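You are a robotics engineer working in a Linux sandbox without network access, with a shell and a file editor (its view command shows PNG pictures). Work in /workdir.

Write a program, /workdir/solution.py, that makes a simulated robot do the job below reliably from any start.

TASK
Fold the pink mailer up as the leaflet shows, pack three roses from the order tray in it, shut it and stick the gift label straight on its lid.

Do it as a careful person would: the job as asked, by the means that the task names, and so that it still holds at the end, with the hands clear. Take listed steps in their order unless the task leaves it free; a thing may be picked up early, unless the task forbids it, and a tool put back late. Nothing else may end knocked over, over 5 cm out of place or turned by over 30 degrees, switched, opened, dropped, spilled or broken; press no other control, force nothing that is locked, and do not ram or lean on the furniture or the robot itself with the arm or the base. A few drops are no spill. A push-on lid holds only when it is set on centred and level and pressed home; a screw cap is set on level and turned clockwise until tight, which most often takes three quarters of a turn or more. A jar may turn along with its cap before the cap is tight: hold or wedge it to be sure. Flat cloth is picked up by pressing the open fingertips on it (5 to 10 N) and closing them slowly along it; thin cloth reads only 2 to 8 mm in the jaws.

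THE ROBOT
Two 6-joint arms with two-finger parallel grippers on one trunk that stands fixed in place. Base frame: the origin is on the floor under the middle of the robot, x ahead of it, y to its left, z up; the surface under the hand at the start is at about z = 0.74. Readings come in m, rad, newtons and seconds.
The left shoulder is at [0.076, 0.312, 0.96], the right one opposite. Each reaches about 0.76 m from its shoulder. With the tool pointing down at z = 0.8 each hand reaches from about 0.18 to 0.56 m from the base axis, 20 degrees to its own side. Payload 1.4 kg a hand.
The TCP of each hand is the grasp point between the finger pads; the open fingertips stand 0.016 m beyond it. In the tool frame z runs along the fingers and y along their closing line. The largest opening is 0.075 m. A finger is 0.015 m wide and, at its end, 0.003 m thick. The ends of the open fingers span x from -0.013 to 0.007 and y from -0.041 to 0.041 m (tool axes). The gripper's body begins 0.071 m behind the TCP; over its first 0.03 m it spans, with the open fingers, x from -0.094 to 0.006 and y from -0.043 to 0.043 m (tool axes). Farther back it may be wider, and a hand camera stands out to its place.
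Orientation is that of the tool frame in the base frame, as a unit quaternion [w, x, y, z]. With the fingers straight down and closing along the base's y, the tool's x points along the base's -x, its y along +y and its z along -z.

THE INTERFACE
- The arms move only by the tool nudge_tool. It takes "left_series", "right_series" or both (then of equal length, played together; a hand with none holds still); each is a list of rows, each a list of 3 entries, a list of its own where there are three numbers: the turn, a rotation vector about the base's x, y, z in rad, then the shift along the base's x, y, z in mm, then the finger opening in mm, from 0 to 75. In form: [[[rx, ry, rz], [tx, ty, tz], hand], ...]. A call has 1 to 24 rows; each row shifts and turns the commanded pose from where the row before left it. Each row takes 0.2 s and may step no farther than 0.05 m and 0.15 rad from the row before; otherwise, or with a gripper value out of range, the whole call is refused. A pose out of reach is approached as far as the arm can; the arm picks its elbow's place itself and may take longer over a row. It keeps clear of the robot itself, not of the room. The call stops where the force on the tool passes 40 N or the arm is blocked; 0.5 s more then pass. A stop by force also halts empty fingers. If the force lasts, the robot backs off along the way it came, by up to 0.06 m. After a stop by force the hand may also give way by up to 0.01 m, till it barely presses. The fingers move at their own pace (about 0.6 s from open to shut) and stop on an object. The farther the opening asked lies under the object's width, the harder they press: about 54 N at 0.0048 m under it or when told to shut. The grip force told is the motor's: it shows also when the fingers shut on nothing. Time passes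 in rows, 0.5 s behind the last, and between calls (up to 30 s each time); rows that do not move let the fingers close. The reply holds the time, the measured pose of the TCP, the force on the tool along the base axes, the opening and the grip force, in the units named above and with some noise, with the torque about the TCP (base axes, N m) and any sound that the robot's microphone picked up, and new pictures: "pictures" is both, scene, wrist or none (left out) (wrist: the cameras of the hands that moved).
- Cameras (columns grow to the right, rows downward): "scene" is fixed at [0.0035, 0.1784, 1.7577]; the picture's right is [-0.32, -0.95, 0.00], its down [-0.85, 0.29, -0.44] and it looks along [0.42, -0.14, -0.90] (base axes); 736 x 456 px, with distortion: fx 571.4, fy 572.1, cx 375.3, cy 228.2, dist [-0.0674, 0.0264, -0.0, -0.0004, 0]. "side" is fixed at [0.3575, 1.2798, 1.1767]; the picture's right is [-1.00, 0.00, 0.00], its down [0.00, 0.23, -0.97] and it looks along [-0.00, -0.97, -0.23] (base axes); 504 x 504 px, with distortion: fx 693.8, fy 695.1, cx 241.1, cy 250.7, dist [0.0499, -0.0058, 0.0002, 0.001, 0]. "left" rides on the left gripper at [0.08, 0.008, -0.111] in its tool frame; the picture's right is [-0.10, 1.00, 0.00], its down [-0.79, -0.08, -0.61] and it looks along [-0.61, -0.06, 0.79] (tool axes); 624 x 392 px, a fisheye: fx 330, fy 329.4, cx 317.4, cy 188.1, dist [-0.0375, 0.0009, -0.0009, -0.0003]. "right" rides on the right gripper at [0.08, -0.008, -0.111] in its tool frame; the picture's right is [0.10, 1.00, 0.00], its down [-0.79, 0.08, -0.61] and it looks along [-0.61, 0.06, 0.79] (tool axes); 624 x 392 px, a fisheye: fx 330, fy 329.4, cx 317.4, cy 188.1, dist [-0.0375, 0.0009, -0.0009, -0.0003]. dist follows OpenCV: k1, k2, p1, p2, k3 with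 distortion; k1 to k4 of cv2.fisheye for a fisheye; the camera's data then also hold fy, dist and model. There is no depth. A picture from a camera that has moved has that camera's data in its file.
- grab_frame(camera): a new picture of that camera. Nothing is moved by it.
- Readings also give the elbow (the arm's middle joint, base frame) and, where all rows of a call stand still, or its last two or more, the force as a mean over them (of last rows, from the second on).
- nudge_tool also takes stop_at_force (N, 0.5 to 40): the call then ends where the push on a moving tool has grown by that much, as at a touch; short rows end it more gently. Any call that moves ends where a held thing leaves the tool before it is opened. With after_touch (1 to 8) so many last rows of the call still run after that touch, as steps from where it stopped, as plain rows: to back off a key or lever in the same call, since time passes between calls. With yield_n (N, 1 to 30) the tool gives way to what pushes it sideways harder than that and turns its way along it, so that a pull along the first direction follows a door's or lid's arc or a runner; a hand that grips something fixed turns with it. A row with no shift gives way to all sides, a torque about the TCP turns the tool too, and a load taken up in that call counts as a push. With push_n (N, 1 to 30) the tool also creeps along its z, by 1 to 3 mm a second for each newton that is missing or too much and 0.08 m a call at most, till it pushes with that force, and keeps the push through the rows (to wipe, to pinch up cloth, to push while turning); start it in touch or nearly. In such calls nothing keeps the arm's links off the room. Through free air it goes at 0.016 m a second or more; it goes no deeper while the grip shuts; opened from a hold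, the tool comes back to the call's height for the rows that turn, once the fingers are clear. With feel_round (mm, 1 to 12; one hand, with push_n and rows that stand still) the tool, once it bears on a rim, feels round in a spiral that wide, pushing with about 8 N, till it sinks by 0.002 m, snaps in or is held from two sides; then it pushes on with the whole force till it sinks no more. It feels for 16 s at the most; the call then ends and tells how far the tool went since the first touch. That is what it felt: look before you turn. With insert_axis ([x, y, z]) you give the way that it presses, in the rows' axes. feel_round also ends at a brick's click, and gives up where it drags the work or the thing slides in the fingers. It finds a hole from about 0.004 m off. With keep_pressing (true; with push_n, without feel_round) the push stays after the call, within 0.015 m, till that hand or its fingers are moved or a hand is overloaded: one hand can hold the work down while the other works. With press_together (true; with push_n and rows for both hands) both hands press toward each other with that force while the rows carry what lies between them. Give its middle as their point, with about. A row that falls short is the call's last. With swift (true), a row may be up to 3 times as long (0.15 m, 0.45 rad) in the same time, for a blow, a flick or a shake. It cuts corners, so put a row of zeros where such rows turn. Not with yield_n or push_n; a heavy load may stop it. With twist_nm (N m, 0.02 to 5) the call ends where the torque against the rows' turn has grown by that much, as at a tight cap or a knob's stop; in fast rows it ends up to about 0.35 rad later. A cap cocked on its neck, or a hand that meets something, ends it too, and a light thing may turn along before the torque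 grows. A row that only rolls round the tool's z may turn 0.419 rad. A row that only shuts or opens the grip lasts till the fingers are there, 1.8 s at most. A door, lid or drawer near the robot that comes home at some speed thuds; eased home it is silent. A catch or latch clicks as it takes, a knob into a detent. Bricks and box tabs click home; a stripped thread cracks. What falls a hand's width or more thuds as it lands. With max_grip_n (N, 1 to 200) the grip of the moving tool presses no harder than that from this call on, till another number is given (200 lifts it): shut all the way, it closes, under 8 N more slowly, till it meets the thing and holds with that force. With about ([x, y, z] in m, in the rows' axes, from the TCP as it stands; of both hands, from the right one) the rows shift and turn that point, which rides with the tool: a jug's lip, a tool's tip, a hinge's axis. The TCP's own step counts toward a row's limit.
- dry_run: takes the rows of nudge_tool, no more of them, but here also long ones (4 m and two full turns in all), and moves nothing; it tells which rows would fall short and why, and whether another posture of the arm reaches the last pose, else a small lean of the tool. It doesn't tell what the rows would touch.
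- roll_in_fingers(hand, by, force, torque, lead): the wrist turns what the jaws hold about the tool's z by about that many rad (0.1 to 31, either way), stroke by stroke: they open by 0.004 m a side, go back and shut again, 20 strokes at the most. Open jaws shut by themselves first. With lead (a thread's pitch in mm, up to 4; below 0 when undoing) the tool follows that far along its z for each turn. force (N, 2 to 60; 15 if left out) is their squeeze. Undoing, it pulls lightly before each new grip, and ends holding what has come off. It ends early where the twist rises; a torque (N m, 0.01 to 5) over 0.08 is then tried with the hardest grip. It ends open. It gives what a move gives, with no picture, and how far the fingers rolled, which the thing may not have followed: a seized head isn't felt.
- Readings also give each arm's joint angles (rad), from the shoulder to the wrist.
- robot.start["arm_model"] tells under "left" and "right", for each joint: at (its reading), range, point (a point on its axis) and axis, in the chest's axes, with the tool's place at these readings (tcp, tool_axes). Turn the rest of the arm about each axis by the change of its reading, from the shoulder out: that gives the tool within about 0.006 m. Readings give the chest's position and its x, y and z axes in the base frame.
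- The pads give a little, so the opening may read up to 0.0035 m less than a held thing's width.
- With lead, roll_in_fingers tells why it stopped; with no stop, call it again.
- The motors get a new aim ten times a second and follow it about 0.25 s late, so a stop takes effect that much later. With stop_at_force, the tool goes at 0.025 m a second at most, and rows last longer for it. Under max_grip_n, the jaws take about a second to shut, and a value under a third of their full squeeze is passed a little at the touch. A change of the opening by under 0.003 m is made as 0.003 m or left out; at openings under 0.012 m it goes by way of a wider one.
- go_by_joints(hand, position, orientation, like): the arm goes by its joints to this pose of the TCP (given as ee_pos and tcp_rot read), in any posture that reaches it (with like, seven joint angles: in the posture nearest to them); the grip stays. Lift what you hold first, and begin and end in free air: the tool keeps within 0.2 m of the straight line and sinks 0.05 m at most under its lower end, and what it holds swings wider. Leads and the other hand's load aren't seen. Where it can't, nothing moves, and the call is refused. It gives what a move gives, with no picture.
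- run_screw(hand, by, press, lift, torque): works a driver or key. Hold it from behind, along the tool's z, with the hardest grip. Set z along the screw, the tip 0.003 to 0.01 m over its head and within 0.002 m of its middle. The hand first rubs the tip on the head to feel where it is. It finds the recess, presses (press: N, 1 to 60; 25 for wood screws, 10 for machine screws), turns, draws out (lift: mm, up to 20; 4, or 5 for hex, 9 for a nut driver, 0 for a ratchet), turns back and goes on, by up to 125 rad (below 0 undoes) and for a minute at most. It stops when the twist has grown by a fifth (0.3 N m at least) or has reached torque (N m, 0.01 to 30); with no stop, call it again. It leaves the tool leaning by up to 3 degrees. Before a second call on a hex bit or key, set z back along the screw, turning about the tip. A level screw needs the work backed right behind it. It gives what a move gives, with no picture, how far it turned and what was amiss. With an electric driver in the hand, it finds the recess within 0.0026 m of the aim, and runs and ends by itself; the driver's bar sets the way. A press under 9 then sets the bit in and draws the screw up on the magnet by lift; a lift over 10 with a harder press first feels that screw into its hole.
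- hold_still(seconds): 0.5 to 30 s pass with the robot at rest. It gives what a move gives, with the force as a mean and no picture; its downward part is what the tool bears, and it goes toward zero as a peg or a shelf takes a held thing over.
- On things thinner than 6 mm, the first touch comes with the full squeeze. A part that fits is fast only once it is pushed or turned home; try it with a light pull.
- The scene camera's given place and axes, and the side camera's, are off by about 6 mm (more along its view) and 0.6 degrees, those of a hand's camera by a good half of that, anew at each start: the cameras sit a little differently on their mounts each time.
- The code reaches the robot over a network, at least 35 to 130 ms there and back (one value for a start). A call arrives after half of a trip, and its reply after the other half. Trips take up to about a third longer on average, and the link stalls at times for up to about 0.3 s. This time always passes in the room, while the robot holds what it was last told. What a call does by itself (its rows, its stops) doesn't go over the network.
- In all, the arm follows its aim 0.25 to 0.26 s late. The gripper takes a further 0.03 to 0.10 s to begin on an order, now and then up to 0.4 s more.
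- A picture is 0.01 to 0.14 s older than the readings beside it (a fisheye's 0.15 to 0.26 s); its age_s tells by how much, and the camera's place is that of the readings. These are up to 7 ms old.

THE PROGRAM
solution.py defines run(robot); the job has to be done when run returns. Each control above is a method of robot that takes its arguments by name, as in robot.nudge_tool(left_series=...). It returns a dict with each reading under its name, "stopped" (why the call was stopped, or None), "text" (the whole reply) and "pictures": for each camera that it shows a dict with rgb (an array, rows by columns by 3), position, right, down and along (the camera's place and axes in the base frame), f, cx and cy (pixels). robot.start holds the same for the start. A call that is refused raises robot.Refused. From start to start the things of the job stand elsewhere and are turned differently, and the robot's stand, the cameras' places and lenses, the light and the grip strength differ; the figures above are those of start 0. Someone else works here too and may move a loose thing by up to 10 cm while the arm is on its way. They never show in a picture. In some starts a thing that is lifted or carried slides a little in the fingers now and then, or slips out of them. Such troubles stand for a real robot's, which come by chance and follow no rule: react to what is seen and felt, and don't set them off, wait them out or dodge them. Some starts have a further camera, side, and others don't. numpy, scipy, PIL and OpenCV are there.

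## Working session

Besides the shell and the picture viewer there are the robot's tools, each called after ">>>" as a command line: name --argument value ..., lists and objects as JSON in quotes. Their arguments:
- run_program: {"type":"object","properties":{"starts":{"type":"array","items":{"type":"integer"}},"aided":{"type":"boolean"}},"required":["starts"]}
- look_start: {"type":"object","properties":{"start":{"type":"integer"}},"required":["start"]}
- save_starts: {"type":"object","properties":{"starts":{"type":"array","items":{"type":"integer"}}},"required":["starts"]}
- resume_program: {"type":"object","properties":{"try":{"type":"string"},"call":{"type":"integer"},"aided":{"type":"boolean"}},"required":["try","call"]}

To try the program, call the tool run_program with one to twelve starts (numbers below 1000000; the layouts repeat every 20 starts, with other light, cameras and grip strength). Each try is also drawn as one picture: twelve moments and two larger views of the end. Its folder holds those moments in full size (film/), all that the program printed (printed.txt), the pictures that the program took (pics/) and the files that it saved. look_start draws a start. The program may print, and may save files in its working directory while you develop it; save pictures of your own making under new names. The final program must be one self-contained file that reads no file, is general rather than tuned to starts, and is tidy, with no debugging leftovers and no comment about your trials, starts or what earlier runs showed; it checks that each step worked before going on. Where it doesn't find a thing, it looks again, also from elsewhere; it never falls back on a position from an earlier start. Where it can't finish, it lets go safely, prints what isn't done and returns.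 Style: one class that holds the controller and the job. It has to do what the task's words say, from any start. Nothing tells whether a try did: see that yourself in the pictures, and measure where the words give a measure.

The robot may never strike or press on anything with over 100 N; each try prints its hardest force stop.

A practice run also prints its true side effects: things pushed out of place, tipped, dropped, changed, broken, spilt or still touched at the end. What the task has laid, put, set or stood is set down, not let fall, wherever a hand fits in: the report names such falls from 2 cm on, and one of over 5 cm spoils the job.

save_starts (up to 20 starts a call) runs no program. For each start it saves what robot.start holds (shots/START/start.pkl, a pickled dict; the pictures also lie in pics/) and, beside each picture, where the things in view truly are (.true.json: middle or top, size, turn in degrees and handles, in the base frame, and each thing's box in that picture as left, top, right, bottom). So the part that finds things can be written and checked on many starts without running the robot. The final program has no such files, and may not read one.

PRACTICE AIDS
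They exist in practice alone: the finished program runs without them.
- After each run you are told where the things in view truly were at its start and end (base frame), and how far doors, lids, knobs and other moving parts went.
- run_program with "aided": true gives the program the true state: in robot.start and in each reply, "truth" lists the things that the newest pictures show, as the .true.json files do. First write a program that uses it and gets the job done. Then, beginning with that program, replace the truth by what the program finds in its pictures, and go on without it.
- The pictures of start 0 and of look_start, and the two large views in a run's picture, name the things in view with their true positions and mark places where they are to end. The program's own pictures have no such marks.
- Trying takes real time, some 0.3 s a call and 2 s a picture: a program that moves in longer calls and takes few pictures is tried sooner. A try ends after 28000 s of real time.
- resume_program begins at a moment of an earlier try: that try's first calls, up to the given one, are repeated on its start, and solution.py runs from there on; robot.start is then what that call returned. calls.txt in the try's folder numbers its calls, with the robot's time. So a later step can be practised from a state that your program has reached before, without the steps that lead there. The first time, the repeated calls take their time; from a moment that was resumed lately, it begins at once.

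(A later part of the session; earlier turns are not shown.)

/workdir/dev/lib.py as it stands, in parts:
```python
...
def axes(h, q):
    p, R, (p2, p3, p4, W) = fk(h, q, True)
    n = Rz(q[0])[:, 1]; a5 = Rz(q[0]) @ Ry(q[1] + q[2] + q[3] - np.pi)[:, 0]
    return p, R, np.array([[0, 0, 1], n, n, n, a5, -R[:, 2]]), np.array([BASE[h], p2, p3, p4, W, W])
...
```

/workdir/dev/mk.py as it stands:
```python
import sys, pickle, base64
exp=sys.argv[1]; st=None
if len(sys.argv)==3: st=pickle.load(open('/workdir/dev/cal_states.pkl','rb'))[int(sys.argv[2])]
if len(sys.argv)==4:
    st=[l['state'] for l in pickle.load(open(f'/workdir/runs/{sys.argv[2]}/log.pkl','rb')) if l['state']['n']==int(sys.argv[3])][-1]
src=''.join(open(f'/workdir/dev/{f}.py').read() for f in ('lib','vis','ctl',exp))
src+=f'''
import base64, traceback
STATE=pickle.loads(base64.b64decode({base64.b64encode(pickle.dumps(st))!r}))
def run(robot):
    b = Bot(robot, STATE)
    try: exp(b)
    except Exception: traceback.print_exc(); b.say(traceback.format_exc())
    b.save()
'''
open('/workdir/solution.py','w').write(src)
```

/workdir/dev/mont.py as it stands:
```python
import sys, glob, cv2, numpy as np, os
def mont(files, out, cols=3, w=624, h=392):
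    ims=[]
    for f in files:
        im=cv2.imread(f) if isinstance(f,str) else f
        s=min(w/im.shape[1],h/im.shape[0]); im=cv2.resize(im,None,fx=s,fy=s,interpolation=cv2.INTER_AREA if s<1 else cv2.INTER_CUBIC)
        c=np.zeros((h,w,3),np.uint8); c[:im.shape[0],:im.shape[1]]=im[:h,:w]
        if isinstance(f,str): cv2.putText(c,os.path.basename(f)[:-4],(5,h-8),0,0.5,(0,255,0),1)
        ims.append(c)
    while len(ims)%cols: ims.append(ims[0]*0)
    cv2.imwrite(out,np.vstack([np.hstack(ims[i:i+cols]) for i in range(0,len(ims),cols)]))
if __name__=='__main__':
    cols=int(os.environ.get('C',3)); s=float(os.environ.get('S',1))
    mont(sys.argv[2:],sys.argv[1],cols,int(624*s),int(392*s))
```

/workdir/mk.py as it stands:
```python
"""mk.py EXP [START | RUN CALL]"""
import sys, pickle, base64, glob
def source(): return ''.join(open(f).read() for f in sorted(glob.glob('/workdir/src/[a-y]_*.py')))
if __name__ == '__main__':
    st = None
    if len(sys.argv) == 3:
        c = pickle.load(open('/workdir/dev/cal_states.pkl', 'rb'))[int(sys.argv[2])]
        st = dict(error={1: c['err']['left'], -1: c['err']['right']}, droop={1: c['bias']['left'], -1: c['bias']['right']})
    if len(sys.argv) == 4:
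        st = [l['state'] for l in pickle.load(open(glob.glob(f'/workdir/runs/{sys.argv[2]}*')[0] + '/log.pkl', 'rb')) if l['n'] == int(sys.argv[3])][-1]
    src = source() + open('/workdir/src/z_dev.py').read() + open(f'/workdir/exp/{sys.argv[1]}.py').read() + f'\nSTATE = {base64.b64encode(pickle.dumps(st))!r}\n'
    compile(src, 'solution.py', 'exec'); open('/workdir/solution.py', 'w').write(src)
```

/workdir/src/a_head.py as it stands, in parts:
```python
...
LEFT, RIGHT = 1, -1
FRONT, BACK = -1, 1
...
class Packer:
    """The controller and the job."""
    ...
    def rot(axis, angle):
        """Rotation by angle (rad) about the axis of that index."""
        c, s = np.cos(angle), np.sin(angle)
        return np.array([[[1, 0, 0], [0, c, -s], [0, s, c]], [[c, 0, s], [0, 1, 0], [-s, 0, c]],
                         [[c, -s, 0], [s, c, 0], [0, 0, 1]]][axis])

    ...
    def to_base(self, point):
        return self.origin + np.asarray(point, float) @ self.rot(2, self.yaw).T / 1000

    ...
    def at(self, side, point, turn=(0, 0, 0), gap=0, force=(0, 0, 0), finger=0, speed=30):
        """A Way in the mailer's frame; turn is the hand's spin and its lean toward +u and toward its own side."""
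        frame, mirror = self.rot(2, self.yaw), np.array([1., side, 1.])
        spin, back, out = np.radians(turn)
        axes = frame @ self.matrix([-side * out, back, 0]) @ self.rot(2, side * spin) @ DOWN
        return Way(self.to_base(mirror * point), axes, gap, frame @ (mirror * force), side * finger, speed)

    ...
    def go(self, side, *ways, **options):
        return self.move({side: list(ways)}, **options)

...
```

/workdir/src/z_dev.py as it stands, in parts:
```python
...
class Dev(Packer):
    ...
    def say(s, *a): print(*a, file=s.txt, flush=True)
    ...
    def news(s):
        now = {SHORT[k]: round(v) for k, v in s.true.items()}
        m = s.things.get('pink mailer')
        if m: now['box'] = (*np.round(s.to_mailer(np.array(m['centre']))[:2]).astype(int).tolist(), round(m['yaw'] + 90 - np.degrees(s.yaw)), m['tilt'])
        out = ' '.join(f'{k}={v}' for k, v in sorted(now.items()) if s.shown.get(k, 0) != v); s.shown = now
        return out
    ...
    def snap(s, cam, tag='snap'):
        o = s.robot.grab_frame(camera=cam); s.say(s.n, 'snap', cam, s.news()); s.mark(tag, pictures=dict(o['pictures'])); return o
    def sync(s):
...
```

View /workdir/tmp/a.png

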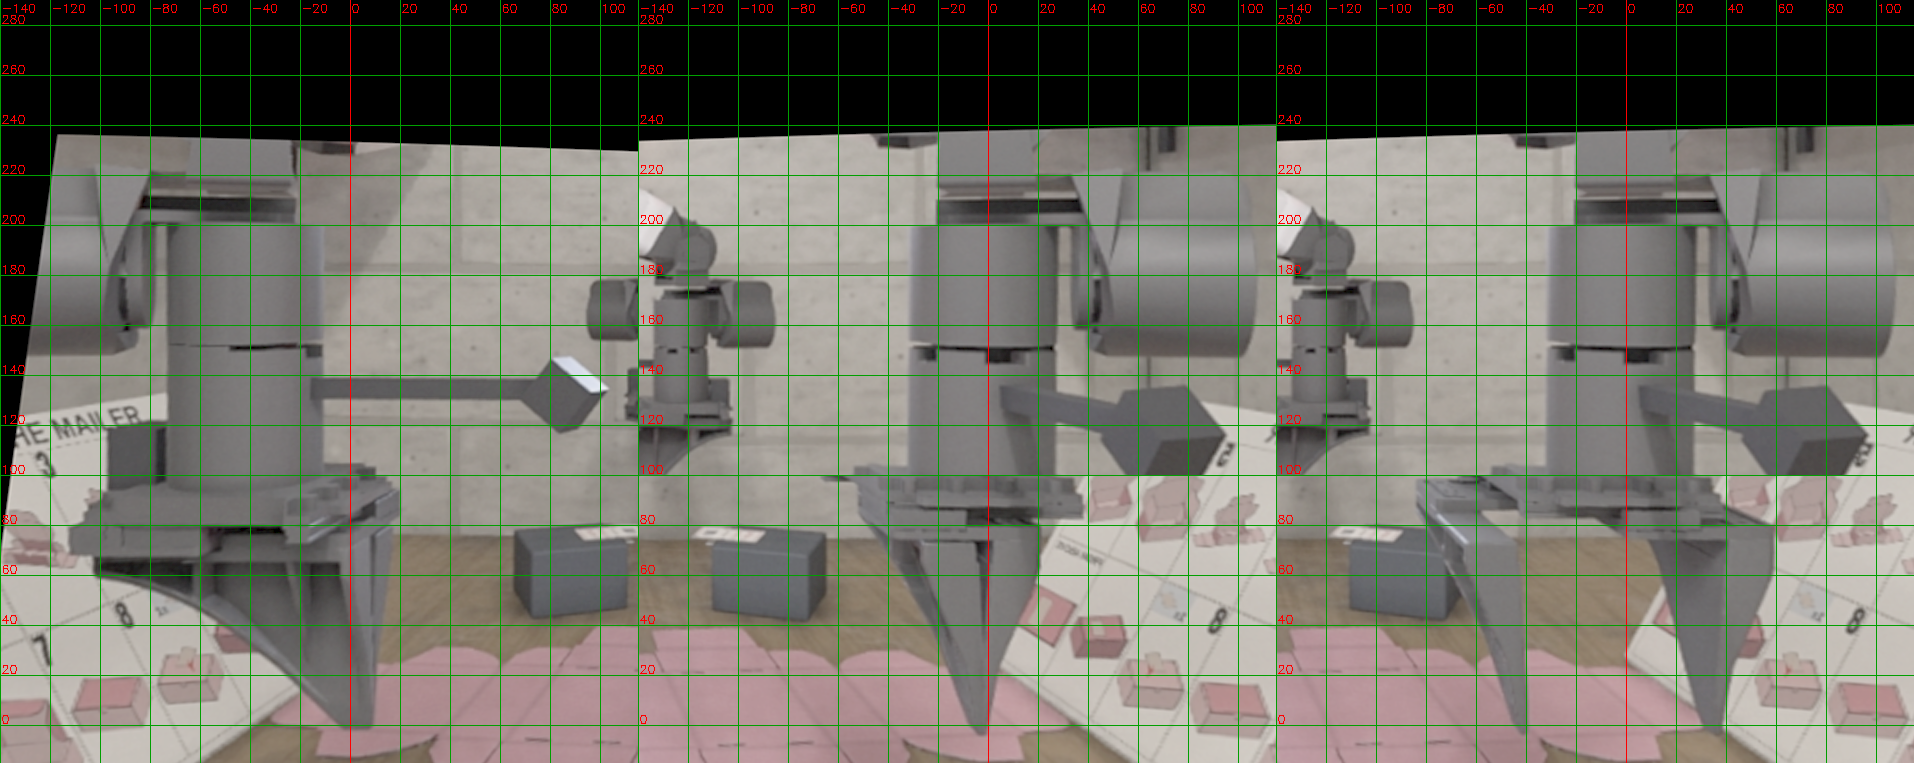

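```bash
cd /workdir && cat > src/f_fold.py <<'E'
    # ------------------------------------------------------------------ folding

    @staticmethod
    def unit(degrees):
        return np.cos(np.radians(degrees)), np.sin(np.radians(degrees))

    def press_base(self, side, u, v, turn, push=22):
        self.go(side, self.at(side, (u, v, 90), turn), self.at(side, (u, v, 14), turn),
                self.at(side, (u, v, 3), turn, speed=4), self.at(side, (u, v, 3), turn, force=(0, 0, -push), speed=4))

    def release(self, side, rise=90):
        way = self.way[side]._replace(force=np.zeros(3), speed=6)
        self.go(side, way, way._replace(point=way.point + [0, 0, 0.012]),
                way._replace(point=way.point + [0, 0, rise / 1000], speed=25))

    def path_pry_ear(self, side, end):
        """One fingertip pushes on the cut edge of a flat ear and takes it up by friction, till the crease sets."""
        turn, u = (0, 0, 10), 78 * end

        def edge(angle, push, lift, radius=49.5):
            c, s = self.unit(angle)
            return self.at(side, (u, 85 + radius * c, radius * s), turn, 50,
                           (0, -push * c - lift * s, lift * c - push * s), 1, 4)
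        return [self.at(side, (u, 142, 70), turn, 50, finger=1), self.at(side, (u, 142, 12), turn, 50, finger=1),
                edge(0, 0, -2, 57), *(edge(0, push, -2) for push in (1, 2, 3.5, 5, 6.5, 8, 8)),
                *(edge(angle, 8, min(2.7, angle / 7)) for angle in range(5, 60, 5)), edge(48, 2, 1),
                self.at(side, (u, 140, 35), turn, 50, finger=1, speed=8)]

    def path_grip_ear(self, side, end, angle):
        """The outer finger slides down behind a lifted ear and stands it up; then the fingers shut on it."""
        def pad(angle, out, depth, gap=40, push=2.5, off=0.):
            (c, s), (co, so) = self.unit(angle), self.unit(out)
            return self.at(side, (86 * end - 5, 85 + 49.5 * c + 1.5 * s - depth * so + off, 49.5 * s - depth * co),
                           (0, 0, out), gap, (0, -push * s, push * c), 1, 5)
        depth = min(20, 49.5 * self.unit(angle)[1] - 1)
        return [pad(angle, 25, depth, push=0, off=8), pad(angle, 25, depth, push=0),
                *(pad(angle + (66 - angle) * t, 25 - 5 * t, depth + (28 - depth) * t) for t in (.25, .5, .75, 1)),
                pad(70, 20, 28, 26, 1), pad(70, 20, 28, 14, 1), pad(70, 20, 28, 0, 1, -1.5)]

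    def swung(self, way, end, angle):
        """This Way, turned along with the front or back wall."""
        frame = self.rot(2, self.yaw)
        turn, pivot = frame @ self.rot(1, -end * np.radians(angle)) @ frame.T, self.to_base((54 * end, 0, 1.5))
        return way._replace(point=pivot + turn @ (way.point - pivot), axes=turn @ way.axes, force=turn @ way.force)

    def raked(self, way, angle):
        """This Way, leaning farther toward +u about the fingers' closing line."""
        return way._replace(axes=way.axes @ self.rot(1, np.radians(angle)))

E
cat > exp/x1.py <<'E'
cs = Packer.unit
class Exp(Dev):
    def stroke(s, h, w, grip, l0, l1):
        a0 = s.true['wall', w]; g = s.raked(grip, l0 + w * a0); da = abs(l1 - l0)
        s.go(h, s.way[h]._replace(gap=14), s.swung(g, w, a0)._replace(gap=14, speed=8), tag='rake')
        s.go(h, s.swung(g, w, a0), hold=2, tag='close')
        lift = lambda a, f=4: s.swung(g._replace(force=g.force + [0, 0, f]), w, a)
        s.go(h, *[lift(a) for a in np.linspace(a0, a0 + da, 7)[1:]], tag='lift%d' % (a0 + da))
        s.go(h, lift(a0 + da - 17, 0), tag='back')
        s.go(h, s.way[h]._replace(gap=14), hold=1, tag='open')
    def hook(s, h, a0, a1):
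        def p(a, f, v=108, d=18, speed=8):
            c, n = cs(a); return s.at(h, (54 + 121 * c + 6 * n, v, 121 * n - d), (0, 0, 50), 0, (-f * n, 0, f * c), 0, speed)
        s.go(h, p(a0, 0, 150, -40, 30), p(a0 - 4, 0, 150, speed=20), p(a0 - 4, 0), tag='under')
        s.go(h, *[p(a, 3) for a in np.linspace(a0 + 8, a1, 8)], hold=2, tag='hook%d' % a1); s.snap('side')
        s.go(h, p(a1 - 20, 1), p(a1 - 50, 0), p(a1 - 50, 0, 160, speed=20), tag='unhook')
    def exp(s):
        s.sync(); h = LEFT
        for w in (BACK, FRONT):
            s.press_base(RIGHT, 20 if w == BACK else -30, 0, (0, 0, 33) if w == BACK else (-30, -15, 30)); s.sync()
            s.go(h, s.at(h, (0, 170, 100), (0, 0, 10), 50))
            P = s.path_pry_ear(h, w); s.go(h, *P[:2]); s.snap('left'); s.go(h, *P[2:], tag='pry')
            P = s.path_grip_ear(h, w, s.true['ear', w, h]); s.go(h, *P[:-1], tag='stand')
            if w == BACK: s.stroke(h, w, P[-1], 20, -38)
            else: s.stroke(h, w, P[-1], -20, 35); s.stroke(h, w, P[-1], -22, 35)
            s.snap('side'); x = s.way[h]._replace(gap=35, force=np.zeros(3))
            s.go(h, x, x._replace(point=x.point - x.axes[:, 2] * 0.06, speed=15), tag='out'); s.sync()
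            if w == BACK:
                s.go(h, s.at(h, (20, 170, 110), (0, -20, 40))); s.release(RIGHT, 15); s.press_base(RIGHT, 0, 0, (-45, -25, 35)); s.hook(h, s.true['wall', w], 112)
        s.snap('side')
E
python3 mk.py x1 5
```

```text
(no output)
```

>>> run_program --starts '[5]' --aided true

```text
start 5: the program ran to its end; ended at 107 s after 42 calls; force stops 0; side effects: gift mailer is still touched; picture: runs/017_start5/film.png
truly, at the start (base frame, m): pink mailer middle [0.375, -0.074, 0.741], turned -93.0 degrees; rose middle [0.431, 0.299, 0.769], turned -173.0 degrees; pink mailer inside top [0.379, -0.075, 0.743], turned -93.0 degrees; rose middle [0.396, 0.232, 0.769], turned 117.0 degrees; rose middle [0.507, 0.288, 0.769], turned -103.0 degrees; gift label middle [0.42, -0.405, 0.815], turned -66.0 degrees; pink mailer front wall middle [0.293, -0.07, 0.741], turned to -0.0 degrees (shut 90.0, open 0.0); pink mailer right front ear middle [0.288, -0.178, 0.741], turned to -0.0 degrees (shut 90.0, open 0.0); pink mailer right outer wall middle [0.369, -0.191, 0.741], turned to 0.0 degrees (shut 90.0, open 0.0); pink mailer right wall top middle [0.367, -0.223, 0.741], turned to -0.0 degrees (shut 90.0, open 0.0); pink mailer right inner wall middle [0.365, -0.254, 0.741], turned to -0.0 degrees (shut 90.0, open 0.0); pink mailer back wall middle [0.458, -0.079, 0.741], turned to -0.0 degrees (shut 90.0, open 0.0); pink mailer right back ear middle [0.45, -0.187, 0.741], turned to 0.0 degrees (shut 90.0, open 0.0); pink mailer left front ear middle [0.3, 0.038, 0.741], turned to -0.0 degrees (shut 90.0, open 0.0); pink mailer left outer wall middle [0.381, 0.043, 0.741], turned to 0.0 degrees (shut 90.0, open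 0.0); pink mailer left wall top middle [0.383, 0.074, 0.741], turned to -0.0 degrees (shut 90.0, open 0.0)
truly, at the end (base frame, m): pink mailer middle [0.356, -0.083, 0.741], turned -89.0 degrees; rose middle [0.431, 0.299, 0.769], turned -173.0 degrees; pink mailer inside top [0.36, -0.083, 0.743], turned -89.0 degrees; rose middle [0.396, 0.232, 0.769], turned 117.0 degrees; rose middle [0.507, 0.288, 0.769], turned -103.0 degrees; gift label middle [0.42, -0.405, 0.815], turned -66.0 degrees; pink mailer front wall middle [0.279, -0.084, 0.758], turned to 35.3 degrees (shut 90.0, open 0.0); pink mailer left front ear middle [0.288, 0.017, 0.772], turned to 47.9 degrees (shut 90.0, open 0.0); pink mailer back wall middle [0.438, -0.081, 0.746], turned to 9.1 degrees (shut 90.0, open 0.0); pink mailer left outer wall middle [0.353, 0.034, 0.742], turned to 0.0 degrees (shut 90.0, open 0.0); pink mailer right outer wall middle [0.358, -0.2, 0.742], turned to 0.1 degrees (shut 90.0, open 0.0); pink mailer right front ear middle [0.282, -0.193, 0.757], turned to 0.1 degrees (shut 90.0, open 0.0); pink mailer left wall top middle [0.353, 0.066, 0.742], turned to 0.4 degrees (shut 90.0, open 0.0); pink mailer left back ear middle [0.432, 0.02, 0.763], turned to 46.4 degrees (shut 90.0, open 0.0); pink mailer right back ear middle [0.439, -0.189, 0.746], turned to 0.1 degrees (shut 90.0, open 0.0); pink mailer left inner wall middle [0.352, 0.098, 0.742], turned to 0.1 degrees (shut 90.0, open 0.0)
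truly, parts that move: pink mailer front wall turns from 90 (shut) to 0 (open) degrees: -0 at the start, -0 to 74.3 on the way, 35.3 at the end; pink mailer right front ear turns from 90 (shut) to 0 (open) degrees: -0 at the start, -0 to 0.1 on the way, 0.1 at the end; pink mailer right outer wall turns from 90 (shut) to 0 (open) degrees: 0 at the start, 0 to 1.3 on the way, 0.1 at the end; pink mailer right wall top turns from 90 (shut) to 0 (open) degrees: -0 at the start, -0 to -0 on the way, 0 at the end; pink mailer right inner wall turns from 90 (shut) to 0 (open) degrees: -0 at the start, -0 to -0 on the way, -0 at the end; pink mailer back wall turns from 90 (shut) to 0 (open) degrees: -0 at the start, -0 to 31.5 on the way, 9.1 at the end; pink mailer right back ear turns from 90 (shut) to 0 (open) degrees: 0 at the start, 0 to 0.1 on the way, 0.1 at the end; pink mailer left front ear turns from 90 (shut) to 0 (open) degrees: -0 at the start, -0 to 89.5 on the way, 47.9 at the end
```

```bash
cd /workdir && ./lg; cat > mo <<'E'
#!/bin/bash
# mo CAM N : montage of the last N pictures of a camera of the last run
d=/workdir/runs/$(ls /workdir/runs | tail -1); python3 /workdir/dev/mont.py /workdir/tmp/a.png $(ls $d/pics/*$1.png | tail -$2)
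E
chmod +x mo; C=2 S=1.2 ./mo side 4
```

```text
/workdir/runs/017_start5
1  r [20,-2,1] d=[0,-2,-2] F=[1,0,26] g=0.0 box=(0,0,0,0)
2  l [-3,172,100] d=[-3,2,0] F=[-4,2,0] g=50.0 
3  l [75,140,13] d=[-3,-2,1] F=[0,1,1] g=50.0 
4 snap left 
6 pry l [75,141,31] d=[-3,1,-4] F=[6,-3,0] g=50.0 lbe=25
7 stand l [78,90,24] d=[-3,-4,3] F=[5,-2,-1] g=13.8 lbe=80
8 rake l [62,102,5] d=[-19,10,-16] F=[-1,1,5] g=13.4 box=(0,-1,0,0) lbe=51
9 close l [42,93,14] d=[-39,1,-7] F=[1,-2,7] g=1.2 box=(-2,-1,2,0) lbe=64
10 lift58 l [7,99,12] d=[-45,7,-22] F=[10,-4,-2] g=1.5 box=(-10,4,7,5) bw=32 fw=5 lbe=71 row=1
11 back l [24,99,7] d=[-38,7,-27] F=[-7,2,-6] g=1.2 box=(-2,5,2,0) bw=26 fw=1 lbe=73 row=0
12 open l [43,97,14] d=[-19,5,-19] F=[-2,2,0] g=14.3 bw=8 lbe=79
13 snap side 
14 out l [43,111,84] d=[0,0,-2] F=[4,-3,-1] g=35.2 lbe=47
15  l [16,172,105] d=[-4,2,-5] F=[4,-2,-2] g=0.0 box=(0,0,0,0)
16  r [23,-4,19] d=[1,2,1] F=[0,0,-2] g=0.0 
17  r [-3,-3,0] d=[-3,-3,-3] F=[0,-1,24] g=0.0 box=(4,3,-1,0)
18 under l [182,118,1] d=[7,10,10] F=[-6,5,4] g=0.0 
20 hook112 l [-9,110,86] d=[-23,2,-9] F=[4,-1,-2] g=0.0 
21 snap side 
22 unhook l [116,160,91] d=[0,0,3] F=[-3,-1,-2] g=0.0 llw=18
   !! ["right hand out of reach, approached as far as the arm can: row 22 (row 22: the arm would meet the robot's body; short by 0.012 m and 0.052 rad)"]
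23  r [-37,-7,-1] d=[-7,-7,-4] F=[0,-3,26] g=0.0 box=(-19,-11,0,0) bw=9 lbe=46
24  l [-1,170,98] d=[-1,0,-2] F=[4,-2,0] g=50.5 box=(0,0,0,0)
25  l [-81,145,14] d=[-3,3,2] F=[0,1,1] g=50.5 
26 snap left 
28 pry l [-80,139,33] d=[-2,-1,-2] F=[3,-2,-2] g=50.5 fw=0 lfe=27
29 stand l [-88,90,25] d=[3,-4,4] F=[2,-2,-1] g=13.8 lfe=82
   !! ["left hand out of reach, approached as far as the arm can: row 4 (row 4: the arm would meet the robot's body; short by 0.004 m and 0.122 rad)"]
30 rake l [-96,86,25] d=[-5,-6,4] F=[1,-3,-1] g=13.8 lfe=71
   !! ["left hand out of reach, approached as far as the arm can: row 1 (row 1: the arm would meet the robot's body; short by 0.005 m and 0.087 rad)"]
31 close l [-95,86,25] d=[-4,-6,5] F=[3,-1,0] g=13.8 
32 lift55 l [-65,93,45] d=[-5,1,2] F=[-9,4,-2] g=2.0 box=(1,-1,0,0) fw=47
33 back l [-78,92,41] d=[-6,0,2] F=[3,-1,-4] g=2.0 fw=31 lfe=70
34 open l [-70,85,45] d=[1,-8,6] F=[-3,3,1] g=14.3 fw=23 lfe=90
35 rake l [-87,89,40] d=[-6,-4,7] F=[2,1,3] g=14.3 fw=17 lfe=83
36 close l [-85,90,41] d=[-5,-2,8] F=[1,0,5] g=2.0 box=(2,-3,2,0) fw=21 lfe=69
37 lift80 l [-41,91,48] d=[1,-1,7] F=[-9,4,0] g=2.0 fw=74 lfe=72
38 back l [-55,89,51] d=[-1,-3,9] F=[4,-1,-1] g=2.0 fw=59 lfe=71
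39 open l [-52,83,50] d=[2,-9,7] F=[-4,4,1] g=13.9 fw=40 lfe=88
40 snap side 
41 out l [-34,96,102] d=[3,-10,4] F=[0,0,-2] g=35.0 fw=35 lfe=48
42 snap side box=(0, 0, 0, 0)
```

View /workdir/tmp/a.png

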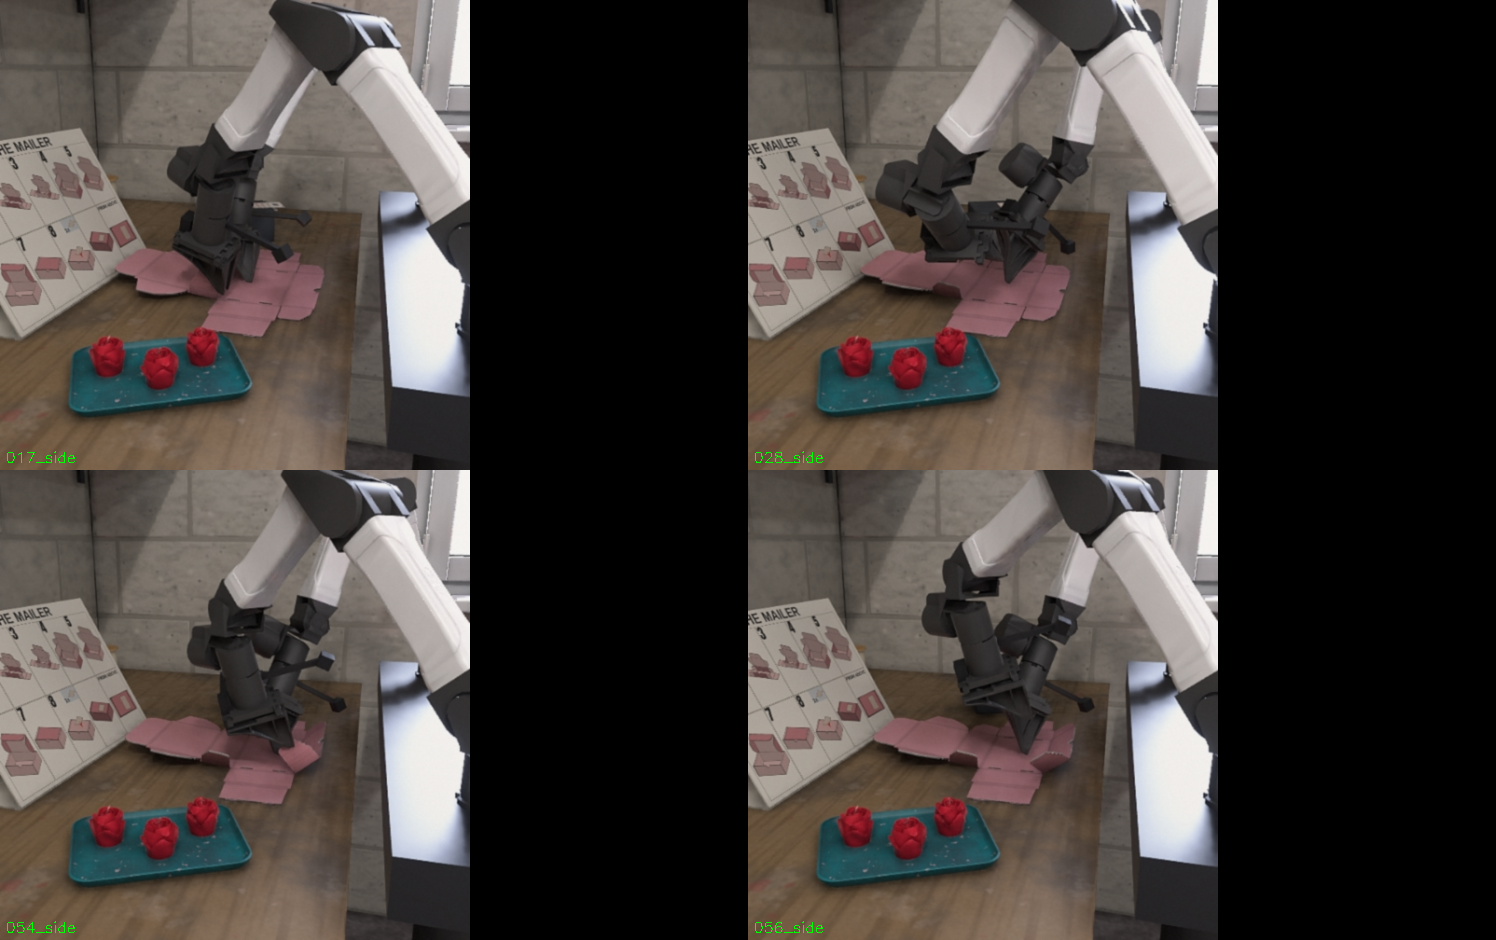

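```bash
cd /workdir && cat > exp/x2.py <<'E'
cs = Packer.unit
class Exp(Dev):
    def exp(s):
        s.sync(); h = LEFT; w = FRONT; K = ('ear', w, h)
        s.press_base(RIGHT, -30, 40, (0, 0, 33), 25)
        P = s.path_pry_ear(h, w); s.go(h, *P[:2]); s.snap('left'); s.go(h, *P[2:], tag='pry')
        P = s.path_grip_ear(h, w, s.true[K]); s.go(h, *P[:6], tag='stand')
        s.go(h, P[2], s.at(h, (-80, 135, 70), (0, 0, 20), 40, finger=1), tag='off')
        def p(a, f, r=36, speed=5):
            c, n = cs(a); return s.at(h, (-80, 85 + r * c + 4 * n, 1.5 + r * n - 2 * c), (0, 0, np.clip(110 - a, 10, 40)), 0, (0, -f * n, f * c), 0, speed)
        for a1, hold in ((90, 0), (90, 20), (120, 0), (150, 0), (180, 0), (180, 10)):
            a0 = s.true[K]
            s.go(h, p(a0 - 18, 0, 70, 20), p(a0 - 18, 0), *[p(a, 3 + a / 60) for a in np.linspace(a0 + 10, a1, 8)], tag='fold%d' % a1)
            if a1 == 180: s.go(h, p(180, 15), tag='hard')
            if hold: s.reply = s.robot.hold_still(seconds=hold); s.say('held', hold, s.news())
            s.go(h, *[p(a1 - d, 0) for d in (25, 50, 75, 100) if a1 - d > 30], tag='free')
            s.go(h, s.at(h, (-80, 135, 75), (0, 0, 20)), tag='off')
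            s.reply = s.robot.hold_still(seconds=8); s.say('later', s.news())
        s.reply = s.robot.hold_still(seconds=30); s.say('later', s.news())
E
python3 mk.py x2 5
```

```text
(no output)
```

>>> run_program --starts '[5]' --aided true

```text
start 5: the program ran to its end; ended at 214 s after 40 calls; force stops 0; side effects: gift mailer is still touched; picture: runs/018_start5/film.png
truly, at the start (base frame, m): pink mailer middle [0.375, -0.074, 0.741], turned -93.0 degrees; rose middle [0.431, 0.299, 0.769], turned -173.0 degrees; pink mailer inside top [0.379, -0.075, 0.743], turned -93.0 degrees; rose middle [0.396, 0.232, 0.769], turned 117.0 degrees; rose middle [0.507, 0.288, 0.769], turned -103.0 degrees; gift label middle [0.42, -0.405, 0.815], turned -66.0 degrees; pink mailer front wall middle [0.293, -0.07, 0.741], turned to -0.0 degrees (shut 90.0, open 0.0); pink mailer right front ear middle [0.288, -0.178, 0.741], turned to -0.0 degrees (shut 90.0, open 0.0); pink mailer right outer wall middle [0.369, -0.191, 0.741], turned to 0.0 degrees (shut 90.0, open 0.0); pink mailer right wall top middle [0.367, -0.223, 0.741], turned to -0.0 degrees (shut 90.0, open 0.0); pink mailer right inner wall middle [0.365, -0.254, 0.741], turned to -0.0 degrees (shut 90.0, open 0.0); pink mailer back wall middle [0.458, -0.079, 0.741], turned to -0.0 degrees (shut 90.0, open 0.0); pink mailer right back ear middle [0.45, -0.187, 0.741], turned to 0.0 degrees (shut 90.0, open 0.0); pink mailer left front ear middle [0.3, 0.038, 0.741], turned to -0.0 degrees (shut 90.0, open 0.0); pink mailer left outer wall middle [0.381, 0.043, 0.741], turned to 0.0 degrees (shut 90.0, open 0.0); pink mailer left wall top middle [0.383, 0.074, 0.741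], turned to -0.0 degrees (shut 90.0, open 0.0)
truly, at the end (base frame, m): pink mailer middle [0.375, -0.074, 0.741], turned -93.0 degrees; rose middle [0.431, 0.299, 0.769], turned -173.0 degrees; pink mailer inside top [0.379, -0.074, 0.743], turned -93.0 degrees; rose middle [0.396, 0.232, 0.769], turned 117.0 degrees; rose middle [0.507, 0.288, 0.769], turned -103.0 degrees; gift label middle [0.42, -0.405, 0.815], turned -66.0 degrees; pink mailer front wall middle [0.293, -0.07, 0.741], turned to 0.0 degrees (shut 90.0, open 0.0); pink mailer right outer wall middle [0.369, -0.191, 0.741], turned to 0.0 degrees (shut 90.0, open 0.0); pink mailer right front ear middle [0.288, -0.178, 0.742], turned to 0.0 degrees (shut 90.0, open 0.0); pink mailer left front ear middle [0.299, 0.03, 0.759], turned to 49.2 degrees (shut 90.0, open 0.0); pink mailer right wall top middle [0.367, -0.223, 0.742], turned to -0.0 degrees (shut 90.0, open 0.0); pink mailer left wall top middle [0.383, 0.074, 0.742], turned to -0.0 degrees (shut 90.0, open 0.0); pink mailer left outer wall middle [0.381, 0.043, 0.742], turned to 0.0 degrees (shut 90.0, open 0.0); pink mailer back wall middle [0.458, -0.079, 0.742], turned to -0.0 degrees (shut 90.0, open 0.0); pink mailer left inner wall middle [0.385, 0.106, 0.742], turned to 0.0 degrees (shut 90.0, open 0.0); pink mailer right back ear middle [0.45, -0.187, 0.741], turned to 0.0 degrees (shut 90.0, open 0.0)
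truly, parts that move: pink mailer front wall turns from 90 (shut) to 0 (open) degrees: -0 at the start, -0 to 0.4 on the way, 0 at the end; pink mailer right front ear turns from 90 (shut) to 0 (open) degrees: -0 at the start, -0 to -0 on the way, 0 at the end; pink mailer right outer wall turns from 90 (shut) to 0 (open) degrees: 0 at the start, 0 to 0 on the way, 0 at the end; pink mailer right wall top turns from 90 (shut) to 0 (open) degrees: -0 at the start, -0 to -0 on the way, -0 at the end; pink mailer right inner wall turns from 90 (shut) to 0 (open) degrees: -0 at the start, -0 to -0 on the way, -0 at the end; pink mailer back wall turns from 90 (shut) to 0 (open) degrees: -0 at the start, -0 to -0 on the way, -0 at the end; pink mailer right back ear turns from 90 (shut) to 0 (open) degrees: 0 at the start, 0 to 0 on the way, 0 at the end; pink mailer left front ear turns from 90 (shut) to 0 (open) degrees: -0 at the start, -0 to 72.6 on the way, 49.2 at the end
```

```bash
cd /workdir && ./lg
```

```text
/workdir/runs/018_start5
1  r [-31,-42,2] d=[-1,-2,-1] F=[-1,0,27] g=0.0 box=(0,0,0,0)
2  l [-82,146,12] d=[-4,4,0] F=[0,0,2] g=52.0 
3 snap left 
5 pry l [-78,136,34] d=[0,-4,-1] F=[3,-2,-2] g=52.0 lfe=9
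6 stand l [-90,93,22] d=[1,-4,3] F=[-2,5,1] g=40.1 lfe=73
7 off l [-82,136,68] d=[-2,1,-2] F=[-1,0,-3] g=39.9 lfe=34
8 fold90 l [-72,63,52] d=[8,-26,14] F=[-3,3,2] g=0.0 lfe=46
9 free l [-85,117,23] d=[-5,2,0] F=[-1,-2,2] g=0.0 lfe=31
10 off l [-80,134,75] d=[0,-1,0] F=[1,0,-2] g=0.0 lfe=34
later 
12 fold90 l [-74,62,52] d=[6,-27,15] F=[-3,2,1] g=0.0 lfe=46
held 20 
14 free l [-86,117,22] d=[-6,2,-1] F=[0,-1,2] g=0.0 lfe=30
15 off l [-80,135,74] d=[0,0,-1] F=[1,0,-2] g=0.0 lfe=35
later 
18 fold120 l [-76,50,36] d=[4,-21,2] F=[-3,3,1] g=0.0 lfe=47
19 free l [-85,116,25] d=[-5,3,0] F=[0,0,2] g=0.0 lfe=34
20 off l [-80,135,75] d=[0,0,0] F=[0,1,-2] g=0.0 lfe=35
later 
23 fold150 l [-77,48,14] d=[3,-8,-7] F=[-3,2,1] g=0.0 lfe=48
24 free l [-85,115,27] d=[-5,4,-1] F=[0,-1,2] g=0.0 lfe=36
25 off l [-79,135,75] d=[1,0,0] F=[1,0,-3] g=0.0 
later 
28 fold180 l [-81,54,2] d=[-1,5,-1] F=[-2,2,5] g=0.0 lfe=49
29 hard l [-82,54,1] d=[-2,5,-2] F=[0,1,14] g=0.0 
30 free l [-85,105,31] d=[-5,10,-5] F=[4,-2,-2] g=0.0 
31 off l [-81,135,74] d=[-1,0,-1] F=[0,0,-2] g=0.0 
later 
34 fold180 l [-79,53,2] d=[1,4,-2] F=[-2,5,7] g=0.0 
35 hard l [-80,53,1] d=[0,4,-3] F=[0,1,15] g=0.0 
held 10 
37 free l [-86,105,33] d=[-6,10,-4] F=[3,-2,-2] g=0.0 
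38 off l [-79,137,76] d=[1,2,1] F=[-1,0,-2] g=0.0 
later 
later 
```

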